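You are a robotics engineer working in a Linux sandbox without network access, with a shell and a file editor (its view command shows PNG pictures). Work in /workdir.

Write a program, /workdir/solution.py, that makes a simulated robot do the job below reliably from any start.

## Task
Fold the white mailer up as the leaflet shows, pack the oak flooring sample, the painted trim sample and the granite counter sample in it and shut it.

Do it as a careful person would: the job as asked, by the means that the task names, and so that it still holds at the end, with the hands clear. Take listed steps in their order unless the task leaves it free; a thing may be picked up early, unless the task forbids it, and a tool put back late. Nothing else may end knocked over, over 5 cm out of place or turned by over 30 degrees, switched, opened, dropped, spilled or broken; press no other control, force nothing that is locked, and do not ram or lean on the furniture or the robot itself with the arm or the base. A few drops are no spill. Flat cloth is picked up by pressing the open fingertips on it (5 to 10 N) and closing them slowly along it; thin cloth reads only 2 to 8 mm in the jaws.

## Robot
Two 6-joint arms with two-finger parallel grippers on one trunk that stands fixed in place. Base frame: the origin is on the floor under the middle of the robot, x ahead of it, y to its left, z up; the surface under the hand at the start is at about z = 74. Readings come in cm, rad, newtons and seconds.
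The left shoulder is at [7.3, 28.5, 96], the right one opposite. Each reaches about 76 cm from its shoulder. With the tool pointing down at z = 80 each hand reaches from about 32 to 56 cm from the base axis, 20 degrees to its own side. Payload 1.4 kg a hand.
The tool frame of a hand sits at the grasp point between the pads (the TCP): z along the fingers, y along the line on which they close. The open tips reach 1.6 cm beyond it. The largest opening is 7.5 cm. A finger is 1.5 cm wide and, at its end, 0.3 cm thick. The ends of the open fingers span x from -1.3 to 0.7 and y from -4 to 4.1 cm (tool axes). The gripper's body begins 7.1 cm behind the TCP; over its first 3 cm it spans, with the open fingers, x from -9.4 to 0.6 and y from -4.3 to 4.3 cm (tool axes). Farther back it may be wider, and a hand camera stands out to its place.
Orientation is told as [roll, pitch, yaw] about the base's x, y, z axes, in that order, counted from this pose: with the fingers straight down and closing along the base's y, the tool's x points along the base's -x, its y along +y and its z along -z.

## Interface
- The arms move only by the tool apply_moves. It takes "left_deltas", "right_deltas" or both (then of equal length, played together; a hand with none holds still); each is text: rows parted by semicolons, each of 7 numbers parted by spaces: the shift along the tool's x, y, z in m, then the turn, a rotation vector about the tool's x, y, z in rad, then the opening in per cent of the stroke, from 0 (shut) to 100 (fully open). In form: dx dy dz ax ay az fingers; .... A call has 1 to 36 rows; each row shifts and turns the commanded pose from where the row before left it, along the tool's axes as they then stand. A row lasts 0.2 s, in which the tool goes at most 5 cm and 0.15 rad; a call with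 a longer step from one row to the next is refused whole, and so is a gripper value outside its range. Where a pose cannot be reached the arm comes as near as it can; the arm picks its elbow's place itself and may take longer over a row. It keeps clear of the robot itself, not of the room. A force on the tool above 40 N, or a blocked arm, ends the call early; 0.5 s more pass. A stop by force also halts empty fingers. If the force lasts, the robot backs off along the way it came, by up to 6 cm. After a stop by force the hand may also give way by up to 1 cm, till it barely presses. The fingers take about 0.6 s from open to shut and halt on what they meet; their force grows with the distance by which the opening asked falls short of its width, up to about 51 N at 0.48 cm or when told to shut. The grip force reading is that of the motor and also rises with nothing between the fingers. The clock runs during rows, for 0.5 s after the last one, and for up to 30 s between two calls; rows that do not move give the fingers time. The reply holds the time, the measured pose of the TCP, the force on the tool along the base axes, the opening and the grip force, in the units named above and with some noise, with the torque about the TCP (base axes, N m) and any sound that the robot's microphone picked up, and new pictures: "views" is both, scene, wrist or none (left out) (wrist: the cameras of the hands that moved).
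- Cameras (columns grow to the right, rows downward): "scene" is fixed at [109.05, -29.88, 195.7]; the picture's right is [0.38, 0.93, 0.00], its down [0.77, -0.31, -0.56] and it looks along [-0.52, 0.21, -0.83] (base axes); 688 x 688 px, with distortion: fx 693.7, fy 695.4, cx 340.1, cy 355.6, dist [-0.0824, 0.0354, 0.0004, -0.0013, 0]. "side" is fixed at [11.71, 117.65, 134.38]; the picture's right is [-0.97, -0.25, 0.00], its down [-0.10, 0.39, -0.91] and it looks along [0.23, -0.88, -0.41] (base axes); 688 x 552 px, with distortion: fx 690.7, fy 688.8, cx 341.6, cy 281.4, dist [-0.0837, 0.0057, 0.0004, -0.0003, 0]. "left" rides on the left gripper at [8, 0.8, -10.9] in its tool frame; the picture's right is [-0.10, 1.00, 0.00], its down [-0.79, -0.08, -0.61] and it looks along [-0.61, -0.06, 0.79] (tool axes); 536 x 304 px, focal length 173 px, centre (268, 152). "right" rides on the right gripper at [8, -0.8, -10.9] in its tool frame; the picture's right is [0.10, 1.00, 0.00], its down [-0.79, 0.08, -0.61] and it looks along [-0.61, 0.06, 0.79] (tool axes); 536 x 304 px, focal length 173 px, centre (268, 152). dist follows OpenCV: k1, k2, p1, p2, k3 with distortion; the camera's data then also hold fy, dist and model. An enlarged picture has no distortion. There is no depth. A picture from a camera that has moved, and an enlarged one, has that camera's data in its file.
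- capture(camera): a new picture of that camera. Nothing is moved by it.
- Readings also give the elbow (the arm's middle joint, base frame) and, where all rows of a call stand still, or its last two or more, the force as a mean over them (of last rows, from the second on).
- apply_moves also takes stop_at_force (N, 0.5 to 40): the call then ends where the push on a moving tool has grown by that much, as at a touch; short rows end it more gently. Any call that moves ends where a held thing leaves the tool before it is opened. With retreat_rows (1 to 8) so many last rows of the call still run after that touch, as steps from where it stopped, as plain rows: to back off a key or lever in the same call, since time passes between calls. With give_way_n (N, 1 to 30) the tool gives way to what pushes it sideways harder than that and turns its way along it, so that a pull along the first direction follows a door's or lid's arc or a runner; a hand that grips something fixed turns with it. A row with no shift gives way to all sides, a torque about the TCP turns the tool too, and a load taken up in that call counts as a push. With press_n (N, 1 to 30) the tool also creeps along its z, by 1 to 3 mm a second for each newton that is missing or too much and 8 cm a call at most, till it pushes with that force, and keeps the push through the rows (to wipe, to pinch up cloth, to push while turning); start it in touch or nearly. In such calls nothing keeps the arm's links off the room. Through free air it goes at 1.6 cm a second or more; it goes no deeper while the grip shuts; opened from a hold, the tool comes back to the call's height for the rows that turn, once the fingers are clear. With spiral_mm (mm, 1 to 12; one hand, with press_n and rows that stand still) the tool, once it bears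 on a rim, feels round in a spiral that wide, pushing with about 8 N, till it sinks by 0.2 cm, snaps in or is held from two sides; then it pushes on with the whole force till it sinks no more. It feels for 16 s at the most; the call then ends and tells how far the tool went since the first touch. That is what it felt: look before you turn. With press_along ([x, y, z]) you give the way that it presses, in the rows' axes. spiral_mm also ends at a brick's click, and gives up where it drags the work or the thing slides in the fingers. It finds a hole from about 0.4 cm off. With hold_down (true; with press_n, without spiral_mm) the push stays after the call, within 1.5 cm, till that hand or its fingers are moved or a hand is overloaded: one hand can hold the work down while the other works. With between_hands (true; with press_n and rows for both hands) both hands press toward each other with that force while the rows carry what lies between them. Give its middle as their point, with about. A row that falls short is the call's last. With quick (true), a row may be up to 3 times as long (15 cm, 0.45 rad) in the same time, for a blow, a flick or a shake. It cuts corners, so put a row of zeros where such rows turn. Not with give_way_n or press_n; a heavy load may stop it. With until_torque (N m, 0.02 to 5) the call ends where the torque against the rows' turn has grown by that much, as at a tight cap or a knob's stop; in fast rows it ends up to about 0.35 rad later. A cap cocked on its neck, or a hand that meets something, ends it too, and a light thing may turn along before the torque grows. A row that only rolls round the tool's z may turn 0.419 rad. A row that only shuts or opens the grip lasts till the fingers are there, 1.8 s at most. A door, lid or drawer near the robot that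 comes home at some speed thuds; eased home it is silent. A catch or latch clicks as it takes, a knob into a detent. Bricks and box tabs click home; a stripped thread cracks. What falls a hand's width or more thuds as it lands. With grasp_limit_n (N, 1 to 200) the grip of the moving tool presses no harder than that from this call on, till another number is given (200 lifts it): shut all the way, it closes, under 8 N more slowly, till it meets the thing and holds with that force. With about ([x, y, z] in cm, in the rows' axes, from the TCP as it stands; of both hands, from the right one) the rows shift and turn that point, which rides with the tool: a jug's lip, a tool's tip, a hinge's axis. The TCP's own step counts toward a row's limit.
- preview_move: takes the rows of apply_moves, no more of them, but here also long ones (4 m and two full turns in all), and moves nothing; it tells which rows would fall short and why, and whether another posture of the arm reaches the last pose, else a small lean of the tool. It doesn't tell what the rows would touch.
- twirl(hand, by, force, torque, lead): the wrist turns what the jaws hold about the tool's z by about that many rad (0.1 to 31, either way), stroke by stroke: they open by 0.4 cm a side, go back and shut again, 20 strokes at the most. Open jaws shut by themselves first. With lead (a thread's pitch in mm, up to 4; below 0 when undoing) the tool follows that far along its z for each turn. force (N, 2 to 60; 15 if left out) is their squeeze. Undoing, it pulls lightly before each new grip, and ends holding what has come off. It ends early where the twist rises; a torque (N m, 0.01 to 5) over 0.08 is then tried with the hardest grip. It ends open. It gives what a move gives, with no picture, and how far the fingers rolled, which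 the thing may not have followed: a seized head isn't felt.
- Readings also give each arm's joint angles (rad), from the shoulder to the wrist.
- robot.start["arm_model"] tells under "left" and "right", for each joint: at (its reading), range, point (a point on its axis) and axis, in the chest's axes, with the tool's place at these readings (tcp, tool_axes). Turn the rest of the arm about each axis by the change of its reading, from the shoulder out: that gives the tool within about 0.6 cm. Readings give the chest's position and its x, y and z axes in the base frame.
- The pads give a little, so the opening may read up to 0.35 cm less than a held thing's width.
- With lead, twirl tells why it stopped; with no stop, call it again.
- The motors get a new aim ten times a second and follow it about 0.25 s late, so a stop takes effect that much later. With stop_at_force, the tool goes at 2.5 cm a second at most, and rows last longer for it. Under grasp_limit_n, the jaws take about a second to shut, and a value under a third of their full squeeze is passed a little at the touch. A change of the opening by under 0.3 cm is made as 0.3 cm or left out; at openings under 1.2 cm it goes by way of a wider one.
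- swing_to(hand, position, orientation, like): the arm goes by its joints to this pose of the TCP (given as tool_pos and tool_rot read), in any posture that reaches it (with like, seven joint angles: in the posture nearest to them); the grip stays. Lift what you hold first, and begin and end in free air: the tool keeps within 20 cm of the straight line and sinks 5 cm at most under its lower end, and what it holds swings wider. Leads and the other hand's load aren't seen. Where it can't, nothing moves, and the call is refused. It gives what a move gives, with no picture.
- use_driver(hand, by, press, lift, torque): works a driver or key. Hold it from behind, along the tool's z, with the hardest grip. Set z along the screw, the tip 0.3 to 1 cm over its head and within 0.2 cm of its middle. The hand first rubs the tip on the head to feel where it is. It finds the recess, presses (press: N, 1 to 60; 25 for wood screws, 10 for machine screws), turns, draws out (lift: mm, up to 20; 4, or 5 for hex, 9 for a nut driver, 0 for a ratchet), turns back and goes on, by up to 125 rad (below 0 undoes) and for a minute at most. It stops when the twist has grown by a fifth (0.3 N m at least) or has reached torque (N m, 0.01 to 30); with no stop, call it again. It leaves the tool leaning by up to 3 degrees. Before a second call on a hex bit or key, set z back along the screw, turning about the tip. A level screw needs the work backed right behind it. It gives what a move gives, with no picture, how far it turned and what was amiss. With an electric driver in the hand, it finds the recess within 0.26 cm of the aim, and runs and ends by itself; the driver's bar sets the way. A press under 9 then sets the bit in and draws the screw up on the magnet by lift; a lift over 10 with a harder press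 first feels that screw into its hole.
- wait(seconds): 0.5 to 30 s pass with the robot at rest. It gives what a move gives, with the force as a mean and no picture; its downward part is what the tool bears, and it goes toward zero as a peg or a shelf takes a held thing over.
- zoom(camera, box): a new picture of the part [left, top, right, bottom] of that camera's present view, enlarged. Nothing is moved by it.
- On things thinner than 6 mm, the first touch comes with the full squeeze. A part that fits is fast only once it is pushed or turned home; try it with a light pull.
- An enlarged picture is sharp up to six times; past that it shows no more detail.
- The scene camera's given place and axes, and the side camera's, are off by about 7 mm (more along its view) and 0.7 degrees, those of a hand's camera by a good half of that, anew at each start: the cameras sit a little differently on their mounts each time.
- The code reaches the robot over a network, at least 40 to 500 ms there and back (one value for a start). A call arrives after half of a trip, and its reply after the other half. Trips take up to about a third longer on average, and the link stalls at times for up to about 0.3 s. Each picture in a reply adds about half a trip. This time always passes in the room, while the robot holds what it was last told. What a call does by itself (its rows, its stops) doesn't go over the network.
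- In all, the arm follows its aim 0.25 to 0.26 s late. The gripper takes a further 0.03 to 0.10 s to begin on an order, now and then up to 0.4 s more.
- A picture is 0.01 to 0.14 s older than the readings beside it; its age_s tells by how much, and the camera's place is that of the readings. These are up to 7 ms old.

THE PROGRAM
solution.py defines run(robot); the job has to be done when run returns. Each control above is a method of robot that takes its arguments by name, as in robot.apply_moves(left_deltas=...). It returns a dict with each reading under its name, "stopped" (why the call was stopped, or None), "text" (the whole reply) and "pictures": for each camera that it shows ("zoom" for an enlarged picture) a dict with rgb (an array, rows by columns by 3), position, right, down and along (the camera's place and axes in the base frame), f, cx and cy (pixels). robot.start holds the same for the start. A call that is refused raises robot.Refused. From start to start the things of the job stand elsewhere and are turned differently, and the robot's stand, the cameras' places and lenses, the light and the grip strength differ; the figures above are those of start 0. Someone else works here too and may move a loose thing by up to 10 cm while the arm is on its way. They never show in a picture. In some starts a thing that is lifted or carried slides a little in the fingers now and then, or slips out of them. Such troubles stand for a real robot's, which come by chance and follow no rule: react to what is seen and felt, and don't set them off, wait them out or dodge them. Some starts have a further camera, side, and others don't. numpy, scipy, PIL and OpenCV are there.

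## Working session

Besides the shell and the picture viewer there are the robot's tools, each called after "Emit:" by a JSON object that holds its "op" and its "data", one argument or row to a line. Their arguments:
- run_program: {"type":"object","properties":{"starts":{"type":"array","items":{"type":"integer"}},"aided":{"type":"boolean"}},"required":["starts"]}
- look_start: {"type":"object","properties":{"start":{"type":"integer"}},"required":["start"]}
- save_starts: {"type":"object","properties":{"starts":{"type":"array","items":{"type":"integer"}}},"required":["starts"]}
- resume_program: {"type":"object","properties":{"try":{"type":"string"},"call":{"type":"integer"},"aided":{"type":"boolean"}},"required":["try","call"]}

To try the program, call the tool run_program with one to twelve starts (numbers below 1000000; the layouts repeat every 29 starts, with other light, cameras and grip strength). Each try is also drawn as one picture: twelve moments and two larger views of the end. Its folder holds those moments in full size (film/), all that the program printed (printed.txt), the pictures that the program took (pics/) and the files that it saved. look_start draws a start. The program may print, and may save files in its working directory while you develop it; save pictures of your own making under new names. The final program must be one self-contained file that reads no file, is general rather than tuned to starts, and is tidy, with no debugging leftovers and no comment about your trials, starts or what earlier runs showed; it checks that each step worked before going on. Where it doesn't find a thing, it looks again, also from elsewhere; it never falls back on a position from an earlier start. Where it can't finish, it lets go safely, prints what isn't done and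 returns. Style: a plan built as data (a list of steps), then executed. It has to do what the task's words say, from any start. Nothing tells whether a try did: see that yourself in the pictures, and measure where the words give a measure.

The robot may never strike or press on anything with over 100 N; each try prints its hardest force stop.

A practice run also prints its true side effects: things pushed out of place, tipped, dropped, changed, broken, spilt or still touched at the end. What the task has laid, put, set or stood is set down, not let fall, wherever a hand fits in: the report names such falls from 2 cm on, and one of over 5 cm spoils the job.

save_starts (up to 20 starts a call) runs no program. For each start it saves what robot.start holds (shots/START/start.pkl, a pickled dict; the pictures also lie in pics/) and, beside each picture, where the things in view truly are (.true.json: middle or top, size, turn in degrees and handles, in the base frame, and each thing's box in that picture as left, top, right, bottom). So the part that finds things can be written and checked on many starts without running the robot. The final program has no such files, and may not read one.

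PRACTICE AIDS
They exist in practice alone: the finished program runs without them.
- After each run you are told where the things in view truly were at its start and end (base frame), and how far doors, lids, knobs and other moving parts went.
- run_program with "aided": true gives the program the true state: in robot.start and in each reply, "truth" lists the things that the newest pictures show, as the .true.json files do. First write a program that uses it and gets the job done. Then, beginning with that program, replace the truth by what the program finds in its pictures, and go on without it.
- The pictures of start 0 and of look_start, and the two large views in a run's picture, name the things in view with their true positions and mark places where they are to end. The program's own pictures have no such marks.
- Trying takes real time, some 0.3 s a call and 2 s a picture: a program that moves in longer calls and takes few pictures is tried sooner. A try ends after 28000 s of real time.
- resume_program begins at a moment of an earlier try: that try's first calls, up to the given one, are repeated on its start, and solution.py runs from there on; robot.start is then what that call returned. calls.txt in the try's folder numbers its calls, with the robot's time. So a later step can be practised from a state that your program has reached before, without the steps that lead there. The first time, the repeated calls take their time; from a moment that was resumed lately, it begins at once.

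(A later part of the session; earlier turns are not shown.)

```bash
cd /workdir/dev; cat src/40_hands.py src/50_steps.py
```

```text
# ---------------------------------------------------------------- moves in the mailer's frame

def tool(heading=0, lean=0, bank=0):
    """A turn of the left tool: about the vertical, then fingers forward, then fingers toward its right."""
    return about(Z, heading) @ about(Y, -lean) @ about(X, -bank) @ DOWN


def sided(side, name):
    return NAME[side] + " " + name


class Hands:
    """The moves that the steps are made of."""

    def __init__(self, rig, eyes):
        self.rig, self.eyes = rig, eyes

    def frame(self, side, place=None):
        """The matrix and origin that take the mailer's frame, mirrored for the right side, to the base."""
        x, y, heading = self.eyes.place if place is None else place
        return about(Z, heading) @ np.diag([1, side, 1]), vec(x, y, TABLE)

    def key(self, side, at, turn, gap=0, finger=0, push=(0, 0, 0), pace=3, place=None):
        """The key with the fingertips' middle (or the pad of finger +1 or -1) at a point."""
        axes, origin = self.frame(side, place)
        position = origin + axes @ (vec(*at) - turn @ (FINGERTIP + finger * gap / 2 * Y))
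        return Key(position, axes @ turn @ np.diag([1, side, 1]), gap, axes @ vec(*push), pace)

    def tip(self, side, finger=0):
        """Where the fingertips have got to."""
        arm, (axes, origin) = self.rig.arms[side], self.frame(side)
        position, turn = arm.pose()
        return axes.T @ (position + turn @ (FINGERTIP + side * finger * arm.gap / 2 * Y) - origin)

    def move(self, side, *keys, **options):
        self.rig.move({side: keys}, **options)

    def route(self, side, key, height=9):
        """Keys that go up to the height, swing over and come down to the key."""
        arm = self.rig.arms[side]
        start, end = (k._replace(position=vec(*k.position[:2], max(k.position[2], TABLE + height + 1.6)),
                                 push=np.zeros(3), pace=4) for k in (arm.key, key))
        return [arm.key._replace(push=np.zeros(3))] * 2 * bool(arm.key.push.any()) + [start] + arm.swing(start, end) + [key]

    def reach(self, keys, height=9):
        """Brings the hands to keys in free air."""
        paths = {side: self.route(side, key, height) for side, key in keys.items()}
        if len(paths) == 2:
            shifts = [key.position[1] - self.rig.arms[side].key.position[1] for side, key in keys.items()]
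            behind = RIGHT if sum(shifts) > 0 else LEFT
            paths[behind] = [self.rig.arms[behind].key] * int(min(6, abs(sum(shifts)) / 4)) + paths[behind]
        self.rig.move(paths)
        for side in keys:
            self.rig.settle(side)

    def rest_key(self, side):
        return self.key(side, (-4, 25, 13), tool(-30, 15), FULL_GAP)

    def rest(self, *sides):
        self.reach({side: self.rest_key(side) for side in sides})

    def let_go(self, side, gap, away):
        """Eases off where the hand stands, opens it and takes it away."""
        arm = self.rig.arms[side]
        key = Key(*arm.pose(), arm.key.gap, np.zeros(3), 3)
        self.move(side, key, key._replace(gap=gap), key._replace(gap=gap),
                  key._replace(gap=gap, position=key.position + self.frame(side)[0] @ away))

    @staticmethod
    def moved(key, start, end):
        """The key as it lies once the mailer has gone from one place to another."""
        turn = about(Z, end[2] - start[2])
        return key._replace(position=vec(*end[:2], 0) + turn @ (key.position - vec(*start[:2], 0)), turn=turn @ key.turn)

    def carry(self, sides, place):
        """Takes the mailer to a place with the hands that grip it."""
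        start = self.eyes.place
        self.rig.move({side: [self.moved(self.rig.arms[side].key, start, on)._replace(push=-3 * Z, pace=1.2)
                              for on in np.linspace(start, place, 5)[1:]] for side in sides})
        self.eyes.look('carried')

    def press_keys(self, side, at, turn, force):
        """The keys above a point of the flat card, on it and pressing on it."""
        return (self.key(side, (*at, 2.5), turn), self.key(side, (*at, 0), turn, pace=1.3),
                self.key(side, (*at, CARD), turn, push=-force * Z))

    def floor_hold(self, side):
        return self.press_keys(side, (4, 6), tool(-10, 5, 15), 20)

    def arrive(self, side, key, hold, height=9):
        """Brings one hand to a key in free air, and the other down on the blank unless it is there already."""
        held = self.rig.arms[-side].key
        if held.push.any() and np.linalg.norm(held.position - hold[-1].position) < 1.2:
            self.reach({side: key}, height)
        else:
            self.reach({side: key, -side: hold[0]}, height)
            self.move(-side, *hold[1:])

    def lift_edge(self, side, hinge, width, bank, top):
        """Presses a pad against a side flap's edge and swings it up, while the other hand holds the blank.

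        A short first stroke leaves the edge a little off the table, where the pad gets a sure purchase on it.
        """
        def key(at, **more):
            return self.key(side, at, tool(0, 0, bank), 5.5, 1, **more)

        def preload():
            return [key(edge, push=-share * press * Y - 3.5 * Z, pace=0.8) for share in (0, 0.5, 1)]

        def swung(angle, load=1):
            ray, onward = vec(0, cos(angle), sin(angle)), vec(0, -sin(angle), cos(angle))
            push = np.interp(angle, (0, 10), (-1, 1.5)) * onward - np.interp(angle, (20, 60), (press, 3)) * ray
            return key(edge - width * Y + np.interp(angle, (70, 105), (width, width - 1)) * ray, push=load * push, pace=5)

        edge, press = vec(*hinge, 0) + width * Y, 7.5
        self.arrive(side, key(edge + 1.4 * Y + 2.6 * Z), self.floor_hold(-side))
        self.move(side, key(edge + 1.4 * Y - 0.2 * Z, pace=1.4), key(edge + 1.4 * Y, push=-3 * Z), *preload())
        log('      pre', np.round(self.tip(side, 1) - edge, 2), 'F', (self.frame(side)[0].T @ self.rig.arms[side].force).round(0))
        edge = self.tip(side, 1) - max(0, (self.tip(side, 1) - edge)[1] - 0.3) * Y
        self.move(side, *map(swung, (0, 5, 10, 16, 22)), swung(22, 0), key(edge + Y + Z), key(edge + Y), key(edge + Y, push=-3 * Z),
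                  *preload(), *map(swung, (0, 7, 16, *np.linspace(32, top, 5), top, top, top)), swung(top, 0),
                  key(edge - width * Y + vec(0, 1.5, 14), pace=2))

    def crease(self, side, hinge, flat, normal, radius, turn, start, end, dwell, force, overlap=0):
        """Keys that push a flap round its hinge with the shut fingers, keep it there and let it come back.

        While the flap is too low for the tips to get under it, its edge lies `overlap` up the fingers.
        """
        def key(angle, push, pace=1.4):
            ray, onward = cos(angle) * flat + sin(angle) * normal, cos(angle) * normal - sin(angle) * flat
            at = hinge + radius * ray - 0.6 * onward
            if overlap and turn[:, 2] @ onward < 0:
                at = at + overlap * (ray + turn[:, 2])
            return self.key(side, at, turn, push=push * onward, pace=pace)

        keys = [key(angle, force) for angle in np.linspace(start, end, 2 + int((end - start) / 20))]
        return keys + keys[-1:] * round(dwell / 0.2) + [key(end - 20, 0), key(end - 40, 0)]


# ---------------------------------------------------------------- the steps

HANDLE = 56
BANKS = (11, 8, 14, 11, 6, 17)


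class Job(Hands):
    locked = {}

    def slide_to(self, place):
        """Drags the blank by a fingertip on each side wall."""
        turn, at, start = tool(-65, 10, 0), (0, 13), self.eyes.place.copy()
        places = np.linspace(start, place, 2 + int(np.linalg.norm((place - start) * [1, 1, 0.25]) / 1.2))
        paths = {}
        for side in SIDES:
            keys = [self.key(side, (*at, CARD), turn, push=-8 * Z, pace=2, place=p) for p in places]
            pull = unit(keys[-1].position - keys[0].position + 1e-6)
            paths[side] = [*self.press_keys(side, at, turn, 8), *(k._replace(push=k.push + 6 * pull) for k in keys[1:]),
                           keys[-1]._replace(push=keys[-1].push + 7 * pull),
                           *[self.key(side, (*at, CARD), turn, place=place)] * 2, self.key(side, (*at, 4), turn, place=place)]
        self.reach({side: keys[0] for side, keys in paths.items()})
        self.rig.move({side: keys[1:] for side, keys in paths.items()})
        self.eyes.look('slid')

    def lift_back_ear(self, side, attempt=0):
        self.lift_edge(side, (8.4 - 0.5 * (attempt % 3), 9), 4.85, BANKS[attempt], 90)
        self.eyes.look('ear lifted')

    def fold_back_ear(self, side):
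        turn, hinge = tool(0, 12, 25), vec(8.4, 9, 0.15)
        self.arrive(side, self.key(side, hinge + (0, 6, 6), turn), self.floor_hold(-side), 7)
        self.move(side, self.key(side, hinge + (0, 6, 1), turn, pace=2),
                  *self.crease(side, hinge, Y, Z, 3.6, turn, 30, 172, 1.6, 2, 1.2), self.key(side, hinge + (0, 0, 8), turn))
        self.eyes.look('ear folded')

    def inner_rise(self, side):
        return sum(self.eyes.angle[sided(side, name)] for name in ("outer wall", "wall top", "inner wall"))

    def lift_inner_wall(self, side, attempt=0):
        self.lift_edge(side, (0, 16.9), 6.9, BANKS[attempt], 90)
        self.eyes.look('inner lifted')

    def flap_key(self, side, angle, along, gap, pitch=0, slide=0, **more):
        """The key with the jaws on an inner wall that stands at an angle, with the floor tipped about its front crease."""
        tip, hinge = about(Y, -pitch), vec(-5.4, 0, 0.15)
        at = vec(2, 16.9 + along * cos(angle), 0.4 + along * sin(angle))
        return self.key(side, hinge + tip @ (at - hinge) + slide * X, tip @ tool(0, 0, 90 - angle), gap, **more)

    def take_inner_wall(self, side):
        def by_edge(beyond, **more):
            return self.key(side, edge - beyond * turn[:, 2], turn, 4.5, **more)

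        rise, turn = max(self.inner_rise(side), 33), tool(0, 0, 90 - HANDLE)
        edge = vec(2, 16.9 + 6.9 * cos(rise), 0.3 + 6.9 * sin(rise))
        self.arrive(side, by_edge(3), self.floor_hold(-side), 11)
        self.move(side, by_edge(-1.6, pace=1.6), self.flap_key(side, HANDLE, 3.2, 4.5, pace=1),
                  *[self.flap_key(side, HANDLE, 2.4, 0)] * 3, self.flap_key(side, HANDLE, 2.4, 0, push=-2 * Z), grasp_limit_n=60)
        self.eyes.look('flap gripped')
        if self.rig.arms[side].gap < 0.12:
            raise Trouble("the flap is not in the jaws")

    def crease_front_wall(self, side):
        """Tips the floor forward by a side flap, so that the table bends the front wall."""
        top, slide = 72, 44 - (self.eyes.place[0] - 5.4)
        keys = [self.flap_key(side, HANDLE, 2.4, 0, pitch, min(slide, 3 * sin(2 * pitch) + 33 * (1 - cos(pitch))), push=-3 * Z, pace=1.8)
                for pitch in np.linspace(0, top, 13)]
        ending = [self.flap_key(side, 42, along, gap, 0, 0.7) for along, gap in ((2.4, 0), (2.4, 3), (2.4, 3), (9.5, 3))]
        self.rest(-side)
        self.move(side, *keys, *keys[-1:] * 5)
        self.eyes.look('tipped')
        self.move(side, *keys[::-1], *ending)
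        self.eyes.look('front creased')

    def fold_front_wall(self, side):
        """Bends the front wall well past upright with the near finger's pad, so that it stays standing."""
        def key(angle, shift=(0, 0, 0), force=3, **more):
            ray, onward = vec(-cos(angle), 0, sin(angle)), vec(sin(angle), 0, cos(angle))
            at = vec(-5.4, 5, 0.15) + (7.06 * ray - 2 * Z if angle < 90 else 5.06 * ray) - 0.15 * onward + shift
            return self.key(side, at, tool(-90, 30), np.interp(angle, (45, 110), (7, 3.2)), -1,
                            push=force * (onward - np.interp(angle, (40, 70), (1, 0)) * ray), **{"pace": 1.4, **more})

        start = max(self.eyes.angle["front wall"], 27)
        self.arrive(side, key(start, (-1.3, 0, 6), 0, pace=3), self.press_keys(-side, (4.2, 4), tool(-10, 5, 24), 21), 10)
        self.move(side, key(start, (-1.3, 0, 0), 0, pace=2), key(start, force=0),
                  *(key(angle) for angle in np.linspace(start, 145, 8)), *[key(145)] * 3)
        self.eyes.look('front over')
        blocked = self.tip(side, -1)[2]
        for force in range(14, 32, 2):
            self.move(side, *[key(145)._replace(push=force * self.frame(side)[0] @ vec(0.3, 0, -0.95))] * 3)
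            log('    force', force, '%.2f' % (blocked - self.tip(side, -1)[2]))
            if blocked - self.tip(side, -1)[2] > 1.1:
                break
        self.rig.wait(3)
        self.eyes.look('front over')
        self.move(side, key(145))
        self.move(side, key(130, force=0), key(100, force=0), self.wall_key(side, 5.4, 5, pace=1.5))
        self.eyes.look('front folded')

    def take_back_ear(self, side, goal):
        """Grips a back ear and gives the keys that take the back wall to an angle by it."""
        def key(angle, gap, back=0, **more):
            turn = tool(0, 5 + angle - wall)
            along, out = 4.2, 2.3
            at = vec(5.4 + along * cos(angle) - out * sin(angle), 9, 0.15 + along * sin(angle) + out * cos(angle))
            return self.key(side, at - back * turn[:, 2], turn, gap, **more)

        wall = self.eyes.angle["back wall"]
        self.reach({side: key(wall, 4, 5)})
        self.eyes.look('over ear')
        wall = self.eyes.angle["back wall"]
        self.move(side, key(wall, 4, 4), key(wall, 4, pace=1.5), key(wall, 0), key(wall, 0), grasp_limit_n=60)
        return [key(angle, 0, push=-(3 + angle / 20) * Z, pace=1) for angle in np.linspace(wall, goal, 2 + int((goal - wall) / 7))]

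    def wall_key(self, side, height, gap, **more):
        """The key with the jaws over the upright front wall's top edge."""
        return self.key(side, (-5.4, 5.3, height), tool(-90, 41), gap, **more)

    def hold_front_wall(self, side):
        if np.linalg.norm(self.rig.arms[side].key.position - self.wall_key(side, 5.4, 5).position) > 1.5:
            self.reach({side: self.wall_key(side, 10, 5)})
        self.move(side, self.wall_key(side, 5.4, 5, pace=2), *[self.wall_key(side, 5.4, 0)] * 2,
                  self.wall_key(side, 5.4, 0, push=-7 * Z), grasp_limit_n=40)
        self.eyes.look('wall held')

    def release_front_wall(self, side):
        self.let_go(side, 3, 6 * Z + 3 * Y)
        self.eyes.look('released')

    def fold_front_ear(self, side):
        turn, hinge = tool(-90, 46, 8), vec(-5.7, 9, 4.2)
        start = min(0, self.eyes.angle[sided(side, "front ear")])
        behind = hinge + about(Z, -start) @ vec(-2.3, 3.4, 0)
        self.reach({side: self.key(side, behind + 6 * Z, turn)})
        self.move(side, self.key(side, behind, turn, pace=2),
                  *self.crease(side, hinge, Y, X, 3.4, turn, start, 160, 2.0, 1.5), self.key(side, hinge + (3, 3, 6), turn))
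        self.eyes.look('front ear')

    def raise_back_wall(self):
        self.move(LEFT, *self.take_back_ear(LEFT, 48))
        self.eyes.look('back half')
        self.release_front_wall(RIGHT)
        stroke = self.take_back_ear(RIGHT, 90)
        self.eyes.look('both')
        before = self.eyes.place.copy()
        self.carry(SIDES, vec(38, 0.7 * before[1], 0))
        stroke = [self.moved(key, before, self.eyes.place) for key in stroke]
        self.let_go(LEFT, 4, 6 * Z - 3 * X)
        self.move(LEFT, self.scoop_key(LEFT, 24, 12, 10, 48, pace=4))
        self.eyes.look('left off')
        self.move(RIGHT, *stroke)
        self.eyes.look('back held')

    def scoop_key(self, side, y, z, lean, bank, gap=0, **more):
        """The key with the inner finger's tip at a point of the side's cross-section."""
        return self.key(side, (0.8, y, z), about(X, -bank) @ tool(0, lean), gap, -1, **{"pace": 1.2, **more})

    def raise_side(self, side):
        """Lifts the outer wall by the foot of the inner one, gets under it and pushes it upright."""
        def by_foot(angle):
            ray = vec(0, cos(angle), sin(angle))
            return self.scoop_key(side, *(vec(0, 9.33, 0.15) + 8.1 * ray)[1:], 10, 48, push=-3 * ray)

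        edge = 16.9 + 6.9 * cos(max(25, self.inner_rise(side)))
        self.reach({side: self.scoop_key(side, edge + 2.5, 3.5, 10, 48)}, 10)
        self.move(side, self.scoop_key(side, edge + 1, 0.9, 10, 48), self.scoop_key(side, 18.6, 0.8, 10, 48),
                  *map(by_foot, (5, 15, 25, 35, 45, 55, 65, 65)), self.scoop_key(side, 17.5, 5.5, 10, 48), self.scoop_key(side, 18, 1.6, 10, 48))
        self.eyes.look('outer half')
        self.move(side, *(self.scoop_key(side, *point) for point in (
            (15.2, 1.2, 10, 48), (14.7, 3.7, 16, 56), (13.6, 6.8, 24, 64, 3), (11.8, 10, 34, 64, 6.4), (8.8, 10.9, 42, 58, 7), (6, 10, 42, 50, 6.4))))
        self.eyes.look('outer up')

    def ridge_key(self, side, z, gap, force=0, **more):
        return self.key(side, (1.5, 9, z), tool(0, 42), gap, push=-force * Z, **more)._replace(lever=vec(0.6, 0, -5.6))

    def roll_side(self, side):
        self.move(side, *(self.scoop_key(side, y, z, 42, bank, gap) for y, z, bank, gap in (
            (4.8, 8.3, 34, 5.8), (4.4, 6.3, 16, 5.4), (5.2, 4.6, 5, 4.4))))
        self.eyes.look('inner down')

    def seat_side(self, side):
        """Presses the ridge level, squeezes the inner wall home and eases off, till the tabs drop into their slots."""
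        def press(gap, force, rows=1):
            return [self.ridge_key(side, 2.2, gap, force, pace=1)] * rows

        before = self.rig.clicks
        self.move(side, self.ridge_key(side, 3.2, 3, pace=1), *press(2.4, 8), grasp_limit_n=60)
        for squeeze in (12, 17, 8, 20, 14):
            for tag, keys in (('level', press(2.4, 19, 5)), ('squeeze', press(2.4, squeeze) + press(0, squeeze, 6)), ('open', press(1.4, 20, 4)),
                              ('ease', [key for force in range(18, 4, -2) for key in press(2, force)])):
                self.move(side, *keys)
                self.eyes.look(tag)
            if self.rig.clicks - before >= 2:
                break
        self.locked[side] = self.rig.clicks - before >= 2
        self.move(side, *press(2, 22, 4))
        self.eyes.look('home')
        self.move(side, *press(0, 12, 4), grasp_limit_n=25)
        self.eyes.look('clamped')

    def release_back_ear(self):
        self.let_go(RIGHT, 2, 6 * Z)
        self.eyes.look('ear let go')

    def release_side(self, side):
        self.let_go(side, 3, 8 * Z - 2 * X)
        self.eyes.look('side let go')

    def pack(self, name, layer):
        t = self.eyes.samples[name]; width = t['size'][1]
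        side = LEFT if (about(Z, -self.eyes.place[2]) @ (vec(*t['centre']) - vec(*self.eyes.place[:2], 0)))[1] > 0 else RIGHT
        arm = self.rig.arms[side]

        def grip(place, lean, height, gap, **more):
            return self.key(side, (0, 0, 0.35 + 0.55 * sin(lean) + height), tool(-90, lean), gap, place=place, **more)

        def ease(place, lean):
            return min(0.25, *(arm.solve(*grip(place, lean, height, 0)[:2])[1] for height in (0, 5))) - lean / 1000

        place, lean = max(((vec(*t['centre'][:2], t['yaw'] + turn), lean) for turn in (90, -90) for lean in (25, 32, 40)), key=lambda c: ease(*c))
        log('     ', name, side, place, lean, ease(place, lean))
        if ease(place, lean) < 0:
            raise Trouble("out of reach")
        axes, origin = self.frame(side)
        x, y, _ = axes.T @ (vec(*place[:2], 0) - origin)
        over = grip(place, lean, 4, FULL_GAP)
        self.reach({side: over._replace(position=over.position + max(0, 28 - y) * axes[:, 1] * (x > 0)), -side: self.rest_key(-side)}, 10)
        self.move(side, over)
        self.move(side, grip(place, lean, 0, FULL_GAP, pace=1.3), *[grip(place, lean, 0, 0)] * 3, grasp_limit_n=60)
        self.eyes.look('gripped')
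        floor = CARD + 1.6 * layer
        beside = self.key(side, (-1, 23, 11), tool(-90, lean))
        axes, origin = self.frame(side)
        x, y, _ = axes.T @ (vec(*place[:2], 0) - origin)
        wide = grip(place, lean, 5, 0)
        wide = wide._replace(position=wide.position + max(0, 28 - y) * axes[:, 1] * (x > 0))
        self.move(side, grip(place, lean, 3, 0, pace=1.5), wide, *arm.swing(wide, beside), grip(None, lean, 10.5, 0))
        self.eyes.look('over box')
        self.move(side, grip(None, lean, floor + 1, 0, pace=1.8), grip(None, lean, floor, 0, pace=0.6), grip(None, lean, floor, 0, push=-3 * Z))
        self.eyes.look('set down')
        self.move(side, *[grip(None, lean, floor, width + 0.7)] * 4, grip(None, lean, 11, width + 0.7, pace=2), beside._replace(gap=width + 0.7))
        self.eyes.look('packed')

    def on_lid(self, tilt, bend, beyond, y):
        """A point on the tuck, or for `beyond` below 0 on the lid, with the lid tilted forward from upright."""
        angle = tilt + bend * (beyond > 0)
        hinge = vec(5.4 + 7.06 * cos(self.eyes.angle["back wall"]), y, 7.2)
        return hinge + 10.39 * vec(-sin(tilt), 0, cos(tilt)) + beyond * vec(-sin(angle), 0, cos(angle))

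    def lid_tilt(self):
        return self.eyes.angle["back wall"] + self.eyes.angle["lid"] - 90

    def hold_lid(self, side):
        """Clamps the lid's edge together with the flat wing beside it."""
        def clamp(tilt, y, gap, **more):
            return self.key(side, self.on_lid(tilt, 0, -6.3, y), about(Y, -tilt) @ tool(-89, 73), gap, **more)

        tilt = self.lid_tilt()
        self.reach({side: clamp(tilt, 16, 5), -side: self.wing_key(-side, -15, 10, 1)}, 14)
        self.move(side, clamp(tilt, 7.2, 5, pace=2), *[clamp(tilt, 7.2, 0)] * 3, clamp(0, 7.2, 0, push=-5 * Z), grasp_limit_n=200)
        self.eyes.look('lid held')

    def release_lid(self, side):
        self.let_go(side, 3, 11 * Y + 3 * Z)
        self.eyes.look('lid let go')

    def wing_key(self, side, angle, radius, gap, **more):
        """The key with the jaws' front finger at an angle round a wing's hinge."""
        turn = tool(np.interp(angle, (60, 140), (-78, -89)), 70)
        return self.key(side, (5.4 - radius * sin(angle), 8.2 + radius * cos(angle), 11.4), turn, gap, -1, **more)

    def fold_wing(self, side):
        self.move(side, self.wing_key(side, -15, 8, 1), self.wing_key(side, -20, 4.2, 1),
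                  *(self.wing_key(side, angle, radius, gap, pace=1.2) for angle, radius, gap in (
                      (10, 4.2, 0), (35, 4.2, 2), (60, 4.2, 5), (85, 4, 6), (110, 3.6, 6), (130, 3.4, 5))))
        self.eyes.look('wing swept')
        self.move(side, self.wing_key(side, 160, 3, 2.4, pace=1), *[self.wing_key(side, 174, 3, 0)] * 6, grasp_limit_n=40)
        self.eyes.look('wing pinched')

    def fold_tuck(self):
        """Sweeps the tuck forward and down with one finger and squeezes it against the lid, which the other hand holds."""
        def key(bend, radius, force=0, gap=None, **more):
            turn = tool(np.interp(bend, (70, 130), (-80, -89)), 70)
            gap = np.interp(bend, (20, 80), (2, 6.6)) if gap is None else gap
            return self.key(LEFT, self.on_lid(0, bend, radius, np.interp(bend, (100, 150), (3.6, 5.2))), turn, gap, -1,
                            push=force * vec(-cos(bend), 0, -sin(bend)), place=place, **{"pace": 1.4, **more})

        def braced(key):
            return held._replace(push=-key.push * (1, 1, 0.5), lever=held.turn.T @ (key.position - held.position))

        held, place = self.rig.arms[RIGHT].key, self.eyes.place.copy()
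        behind = self.lid_tilt() * 3.4 + self.eyes.angle["tuck"] - 25
        self.reach({LEFT: key(behind, 5.2, pace=3)._replace(position=key(behind, 5.2).position + 9 * Y)}, 20)
        self.move(LEFT, key(behind, 5.2, pace=2), key(-5, 5.2))
        force, bend = 6, 25
        for _ in range(9):
            keys = [key(angle, np.interp(angle, (20, 100), (5, 3.7)), force) for angle in (bend - 10, bend)]
            self.rig.move({LEFT: keys, RIGHT: [braced(k) for k in keys]})
            lag = (keys[-1].position - self.rig.arms[LEFT].pose()[0]) @ unit(keys[-1].push)
            log('    bend', bend, 'force %.1f lag %.2f' % (force, lag), keys[-1].position - self.rig.arms[LEFT].pose()[0])
            self.eyes.look('tuck over')
            force = np.clip(force + 1.3 * lag, 4.5, 10)
            if lag < 1:
                if bend == 125:
                    break
                bend += 25
        self.rig.move({LEFT: [key(145, 3.4, 3, 3.4, pace=0.8), key(165, 3, 1, 1.4, pace=0.8), *[key(174, 2.8, 0, 0)] * 18], RIGHT: [held]}, grasp_limit_n=30)
        self.eyes.look('tuck pinched')
        self.move(LEFT, key(150, 3.4, 0, 3.5), key(120, 4.4, 0, 6), key(80, 5, 0, 6),
                  key(80, 5, 0, 6)._replace(position=key(80, 5, 0, 6).position + 11 * Y, pace=3), self.wing_key(LEFT, -15, 10, 1))
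        self.eyes.look('tuck folded')

    def release_wings(self):
        self.rig.wait(2)
        self.rig.move({side: [self.wing_key(side, 130, 3.4, 5, pace=1.5), self.wing_key(side, 90, 4, 6), self.wing_key(side, 30, 9, 6)] for side in SIDES})
        self.eyes.look('wings let go')

    def shut_lid(self):
        def straddle(tilt, bend, y=5.3, slack=0, down=3.3, **more):
            ends = self.on_lid(tilt, bend, -3.3, y), self.on_lid(tilt, bend, down, y)
            fingers, span = tool(-78, 70)[:, 2], ends[0] - ends[1]
            span = span - Y * (span @ fingers) / fingers[1]
            turn = np.column_stack([cross(unit(span), fingers), unit(span), fingers])
            gap = min(FULL_GAP, np.linalg.norm(span) + 0.35 + slack)
            return self.key(LEFT, sum(ends) / 2 - (0.55 + slack / 2) * turn[:, 0], turn, gap, **more)

        def press(tilt, roll, lean, gap=FULL_GAP, **more):
            turn = tool(-78, lean) @ about(Z, roll)
            return self.key(LEFT, self.on_lid(tilt, 0, -3.3, 5.3) + 0.15 * Z - 0.55 * turn[:, 0], turn, gap, 1, **more)

        tilt, bend = self.lid_tilt(), self.eyes.angle["tuck"]
        self.rig.move({LEFT: [straddle(tilt, bend, 13, 2)], RIGHT: [self.wing_key(RIGHT, 30, 14, 6)]})
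        self.rig.settle(LEFT)
        self.eyes.look('by lid')
        self.move(LEFT, straddle(tilt, bend, slack=2, pace=2), straddle(tilt, bend))
        force, stages = 4.5, [((12, 100, 3.3), (24, 110, 3.3)), ((36, 116, 3.3), (46, 120, 3.2)), ((56, 122, 3), (64, 122, 2.7))]
        for _ in range(6):
            keys = [straddle(t, b, down=d, pace=1, push=force * vec(-0.25, 0, -1)) for t, b, d in stages[0]]
            self.move(LEFT, *keys)
            lag = self.rig.arms[LEFT].pose()[0][2] - keys[-1].position[2]
            log('    force %.1f lag %.2f' % (force, lag), keys[-1].position - self.rig.arms[LEFT].pose()[0])
            self.eyes.look('lid on')
            force = np.clip(force + 1.5 * lag, 2, 10)
            stages = stages[1:] if lag < 0.7 else [stages[0][-1:]] + stages[1:]
            if not stages:
                break
        down = -force * Z
        self.move(LEFT, straddle(71, 114, down=2.2, pace=0.8, push=down), press(76, 10, 66, 5.5, pace=0.8, push=down), press(83, -5, 58, pace=0.8, push=down),
                  press(90, -10, 45, pace=0.8, push=down))
        self.eyes.look('lid down')
        before = self.rig.clicks
        for force in (8, 12, 16, 20, 25):
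            self.move(LEFT, *[press(90, -10, 45, push=-force * Z)] * 5)
            self.eyes.look('lid pressed')
            if self.rig.clicks > before:
                break
        self.move(LEFT, press(90, -10, 45), self.key(LEFT, (-3, 8, 14), tool(-78, 45), FULL_GAP, pace=1.5))
        self.eyes.look('lid let go')
        self.rig.wait(3)
        self.eyes.look('end')
```

```bash
cd /workdir/dev; cat exp/head.py; echo ------; cat exp/e22.py; echo -----; cat exp/e28.py; echo ------; cat exp/e30.py; echo -----; cat exp/e32.py; echo ----; cat build.sh pre.py t.py hp.py; wc -l sim.py
```

```text
import pickle, traceback
np.set_printoptions(suppress=True, precision=2, linewidth=200)
def log(*a):
    open('log.txt', 'a').write(' '.join(str(x) for x in a) + '\n')
STARTS = {0:(31.9,-15.1),1:(27.4,-9.0),2:(28.7,-6.6),3:(29.7,3.5),4:(31.4,-7.4),5:(41.1,-4.9),6:(46.6,-1.5),7:(36.2,-7.3),8:(27.7,2.4),9:(42.3,-3.1),10:(38.4,-13.7),11:(42.4,-3.4),12:(43.0,-4.9),13:(39.1,-1.0),14:(41.3,10.7),15:(27.5,-10.3),16:(44.5,0.8),17:(42.9,-3.2),18:(44.2,-13.9),19:(36.2,-24.5),20:(46.0,8.7),21:(42.6,-1.4),22:(42.2,9.3),23:(42.8,-4.4),24:(41.0,3.7),25:(39.4,3.9),26:(38.7,8.5),27:(33.1,4.4),28:(34.7,-6.1)}
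def which(place): return min(STARTS, key=lambda s: np.hypot(*(vec(*STARTS[s]) - place[:2])))
class Tap:
    """Records every call."""
    def __init__(s, robot): s.r = robot; s.start = robot.start; s.Refused = robot.Refused; s.n = 0; s.rec = []; s.keep('start', {}, robot.start)
    def keep(s, name, kw, r):
        s.rec.append((name, kw, {k: v for k, v in r.items() if k != 'pictures'}, {c: {**p, 'rgb': cv2.imencode('.png', p['rgb'])[1]} for c, p in r.get('pictures', {}).items() if c != 'zoom'}))
    def dump(s): pickle.dump(s.rec, open('rec.pkl', 'wb'))
    def __getattr__(s, name):
        if name == 'snap': raise AttributeError(name)
        f = getattr(s.r, name)
        def call(**kw):
            r = f(**kw); s.n += 1; s.keep(name, kw, r)
            extra = [l for l in r['text'].split('\n') if not l.startswith(('t:', 'left_', 'right_', 'chest', 'truth')) and 'pics/' not in l and 'joints allow' not in l and l.strip()]
            if extra and name not in ('zoom', 'capture'): log('   call', s.n, '|'.join(extra)[:230])
            return r
        return call
HOLDING = ('crease_front_wall', 'carry', 'rock_back', 'take_front_wall', 'fold_front_wall', 'hold_front_wall', 'fold_front_ear', 'raise_back_wall', 'roll_side', 'clamp_side', 'push_front_wall', 'leave_front_wall', 'raise_side', 'seat_side', 'release_back_ear', 'fold_wing', 'release_lid', 'pack')
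states = {}
def play(J, steps):
    troubles = 0
    for step in steps:
        check = step[-1] if callable(step[-1]) else None
        name, *a = step[:-1] if check else step
        if name == 'slide_to' and check(): continue
        for attempt in range(6 if name.startswith('lift') else 3):
            log('==', name, a, 'call', J.rig.robot.n)
            states[J.rig.robot.n] = ({s: {**m.__dict__, 'key': tuple(m.key)} for s, m in J.rig.arms.items()}, J.eyes.place.copy(), dict(J.eyes.angle), dict(J.eyes.samples))
            pickle.dump(states, open('states.pkl', 'wb'))
            try: getattr(J, name)(*a, *([attempt] if name.startswith('lift') else []))
            except Trouble as e:
                log('TROUBLE', e)
                for s in SIDES: log('   ', NAME[s], J.tip(s), J.rig.arms[s].force, J.rig.arms[s].joints)
                J.eyes.look('TROUBLE'); J.rig.robot.dump()
                if str(e) != 'out of reach':
                    troubles += 1
                    if troubles > 5 or name in HOLDING: return
                    try:
                        for s in SIDES: J.let_go(s, 3, 8 * Z + 3 * Y)
                    except Trouble as e: return log('TROUBLE again', e)
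                    if not check and attempt < 1: continue
            except Exception: log(traceback.format_exc()); J.rig.robot.dump(); return
            J.rig.robot.dump()
            if not check or check(): break
        else:
            if name != 'slide_to': return log('GAVE UP')
    return True
------
def run(robot):
    rig = Rig(Tap(robot)); J = Job(rig, Eyes(rig)); s = which(J.eyes.place); log('start', s, J.eyes.place); A = J.eyes.angle
    goal = vec(*{24: (37, 1, 0), 25: (37, 2, 0), 9: (39, -2, 0), 7: (36, -7, 0), 2: (34.3, -9.7, 0), 13: (36, -2, 0), 28: (36, -6, 0), 0: (35, -11, 2), 6: (38, -3, 0)}[s])
    plan = [('slide_to', goal, lambda: np.linalg.norm((J.eyes.place - goal) * [1, .5, .25]) < 1.0)]
    for d in SIDES:
        plan += [('lift_back_ear', d, lambda d=d: A[sided(d, 'back ear')] > 26), ('fold_back_ear', d, lambda d=d: A[sided(d, 'back ear')] > 70), ('lift_inner_wall', d, lambda d=d: J.inner_rise(d) > 25 or A[sided(d, 'inner wall')] > 12)]
    plan += [('take_inner_wall', -1), ('crease_front_wall', -1), ('fold_front_wall', 1, lambda: A['front wall'] > 72), ('hold_front_wall', 1), ('fold_front_ear', -1), ('hold_front_wall', -1), ('release_front_wall', 1), ('fold_front_ear', 1), ('raise_back_wall',)]
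    plan += [('raise_side', 1, lambda: A['left outer wall'] > 60), ('roll_side', 1), ('seat_side', 1), ('release_back_ear',)]
    if not play(J, plan): return
    if not J.locked[1] and not play(J, [('push_front_wall', -1), ('seat_side', 1), ('leave_front_wall', -1)]): return
    if not J.locked[1]:
        play(J, [('release_side', 1)])
        return log('left not locked')
    if not play(J, [('raise_side', -1, lambda: A['right outer wall'] > 60), ('roll_side', -1), ('seat_side', -1), ('carry', SIDES, vec(38, 0, 0)), ('release_side', 1), ('release_side', -1)]): return
    if min(A['left outer wall'], A['right outer wall']) < 80: return log('sides not locked')
    plan = [('pack', n, i) for i, n in enumerate(('oak flooring sample', 'painted trim sample', 'granite counter sample'))]
    plan += [('fold_tuck',), ('fold_wing', 1), ('release_lid',), ('fold_wing', -1), ('release_wings',), ('shut_lid',)]
    play(J, plan)
-----
def run(robot):
    rig = Rig(Tap(robot)); J = Job(rig, Eyes(rig)); restore(J); A = J.eyes.angle
    if not play(J, [('roll_side', 1), ('seat_side', 1)]): return
    if not J.locked[1]: return log('left not locked')
    if not play(J, [('release_back_ear',), ('raise_side', -1), ('roll_side', -1), ('seat_side', -1), ('carry', SIDES, vec(38, 0, 0)), ('release_side', 1), ('release_side', -1)]): return
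    if not J.locked[-1]: return log('right not locked')
    plan = [('pack', n, i) for i, n in enumerate(('oak flooring sample', 'painted trim sample', 'granite counter sample'))]
    plan += [('fold_tuck',), ('fold_wing', 1), ('release_lid',), ('fold_wing', -1), ('release_wings',), ('shut_lid',)]
    play(J, plan)
------
def run(robot):
    rig = Rig(Tap(robot)); J = Job(rig, Eyes(rig)); restore(J); A = J.eyes.angle
    play(J, [('hold_lid', 1), ('fold_wing', -1), ('release_lid', 1), ('carry', (-1,), vec(38, 0, 0)), ('fold_tuck',), ('fold_wing', 1), ('release_wings',), ('shut_lid',)])
-----
def run(robot):
    rig = Rig(Tap(robot)); J = Job(rig, Eyes(rig)); restore(J); A = J.eyes.angle
    play(J, [('shut_lid',)])
----
#!/bin/bash
# usage: build.sh [exp/state.py] exp/NAME.py   (aided experiment)
cd /workdir/dev; cat src/10_model.py src/20_arm.py src/30_truth.py src/40_hands.py src/5*.py exp/head.py $@ > ../solution.py; python3 -m py_compile ../solution.py && wc -l ../solution.py
"""pre-flight: runs the built solution.py on the stand-in. usage: [RES=RUN:CALL] pre.py x y heading edge"""
import sys,os,pickle; sys.path.insert(0,'/workdir/dev'); import sim, numpy as np, mujoco
os.makedirs('/tmp/pre',exist_ok=True); os.chdir('/tmp/pre'); os.system('rm -f /tmp/pre/*')
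a=[float(x) for x in sys.argv[1:]]
if os.environ.get('RES'):
    run,call=os.environ['RES'].split(':'); A,place,ang,S=pickle.load(open('/workdir/runs/%s/states.pkl'%run,'rb'))[int(call)]
    r=sim.Robot(crease=1.3,box=place,edge=a[-1],samples={n:(*t['centre'][:2],t['yaw'],max(0,t['centre'][2]-74.8)) for n,t in S.items()})
    N={'fear':'front ear','bear':'back ear','outer':'outer wall','top':'wall top','inner':'inner wall','wing':'wing','front':'front wall','back':'back wall','lid':'lid','tuck':'tuck'}
    for i,n in enumerate(r.cn):
        v=ang[N[n] if n in N else {'L':'left ','R':'right '}[n[-1]]+N[n[:-1]]]; r.d.qpos[r.cq[i]]=np.radians(v); r.emax[i]=abs(v); r.set[i]=v if 'ear' in n or n=='front' or v<25 else .55*v
    for s,h in((1,'left'),(-1,'right')):
        r.d.qpos[r.qi[h]]=A[s]['joints']; r.d.qpos[r.fq[h]]=A[s]['gap']/200+.0006; r.cmd[h]=A[s]['told']; r.aim[h]=r.K[h].ik(*r.cmd[h])[0]; r.servo[h]=r.aim[h].copy(); r.g[h]=r.gs[h]=A[s]['key'][2]; r.lim[h]=8 if A[s]['gap']>.5 else 35
    mujoco.mj_forward(r.m,r.d); r.tick(5); r.start=r.reply('both')
else: r=sim.Robot(box=a[:3],edge=a[3])
r.every=float(os.environ.get('FILM',0))
g={'__name__':'sol'}; exec(open('/workdir/solution.py').read(),g); g['run'](r)
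os.system('cut -c1-170 log.txt | grep -v "^     " | tail -%s'%os.environ.get('N','12')); print(r.near)
if r.film: r.sheet(cols=6,size=320,film=r.film[::1+len(r.film)//37])
"""usage in scripts: from t import *; J=job(state or box...)"""
import sys,os,time,glob; sys.path.insert(0,'/workdir/dev')
import sim
from sim import pickle
def log(*a): print(*a)
def source(vis=False): return ''.join(open(f).read() for f in sorted(glob.glob('/workdir/dev/src/[1-5]*.py')) if ('truth' in f)<=(not vis) and ('eyes' in f)<=vis)
exec(source(os.environ.get('VIS')=='1'))
np.set_printoptions(suppress=True,precision=2,linewidth=200)
def job(state=None,**kw):
    r=sim.Robot(**kw)
    if state:
        r.load(open('/workdir/dev/st/%s.pk'%state,'rb').read()); r.start=r.reply('both')
    rig=Rig(r); J=Job(rig,Eyes(rig))
    if state:
        for s,a in pickle.load(open('/workdir/dev/st/%s.arm'%state,'rb')).items(): a['key']=Key(*a['key']); rig.arms[s].__dict__.update(a)
    return J,r
def keep(J,name):
    os.makedirs('/workdir/dev/st',exist_ok=True); open('/workdir/dev/st/%s.pk'%name,'wb').write(J.rig.robot.save())
    pickle.dump({s:{**a.__dict__,'key':tuple(a.key)} for s,a in J.rig.arms.items()},open('/workdir/dev/st/%s.arm'%name,'wb'))
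def do(J,name,*a):
    r=J.rig.robot; r.hits={}; r.near={}; t=r.d.time
    try: getattr(J,name)(*a)
    except Trouble as e: print('TROUBLE',e,[v for k,v in J.rig.reply.items() if 'reach' in k]); r.snap('TROUBLE'); return False
    finally:
        H={}
        for (a_,b),v in r.hits.items(): k=a_[0]+a_[2:] if a_[1] in 'pn' else a_; H[k+'>'+b]=max(H.get(k+'>'+b,0),v)
        print('==',name,a,'%.0fs'%(r.d.time-t),' '.join('%s:%s/%s/%s@%s'%(k,*v) for k,v in r.near.items()),'|',' '.join('%s %.0f'%x for x in H.items() if x[1]>.2))
    return True
"""hp.py RUN [first last step]: montage of hand pictures in rec.pkl"""
import sys,pickle,cv2,numpy as np
rec=pickle.load(open('/workdir/runs/%s/rec.pkl'%sys.argv[1],'rb')); ims=[]
for i,(n,kw,r,P) in enumerate(rec):
    for c,p in P.items():
        if c in('left','right'):
            im=cv2.imdecode(p['rgb'],1)[...,::-1].copy(); cv2.putText(im,'%d %s'%(i,c),(3,16),0,.6,(0,255,255),2); ims.append(im)
print(len(ims)); ims=ims[slice(*map(int,sys.argv[2:5]))] if len(sys.argv)>2 else ims
while len(ims)%4: ims.append(ims[0]*0)
cv2.imwrite('/workdir/pics/m.png',np.vstack([np.hstack(ims[i:i+4]) for i in range(0,len(ims),4)]))
252 sim.py
```

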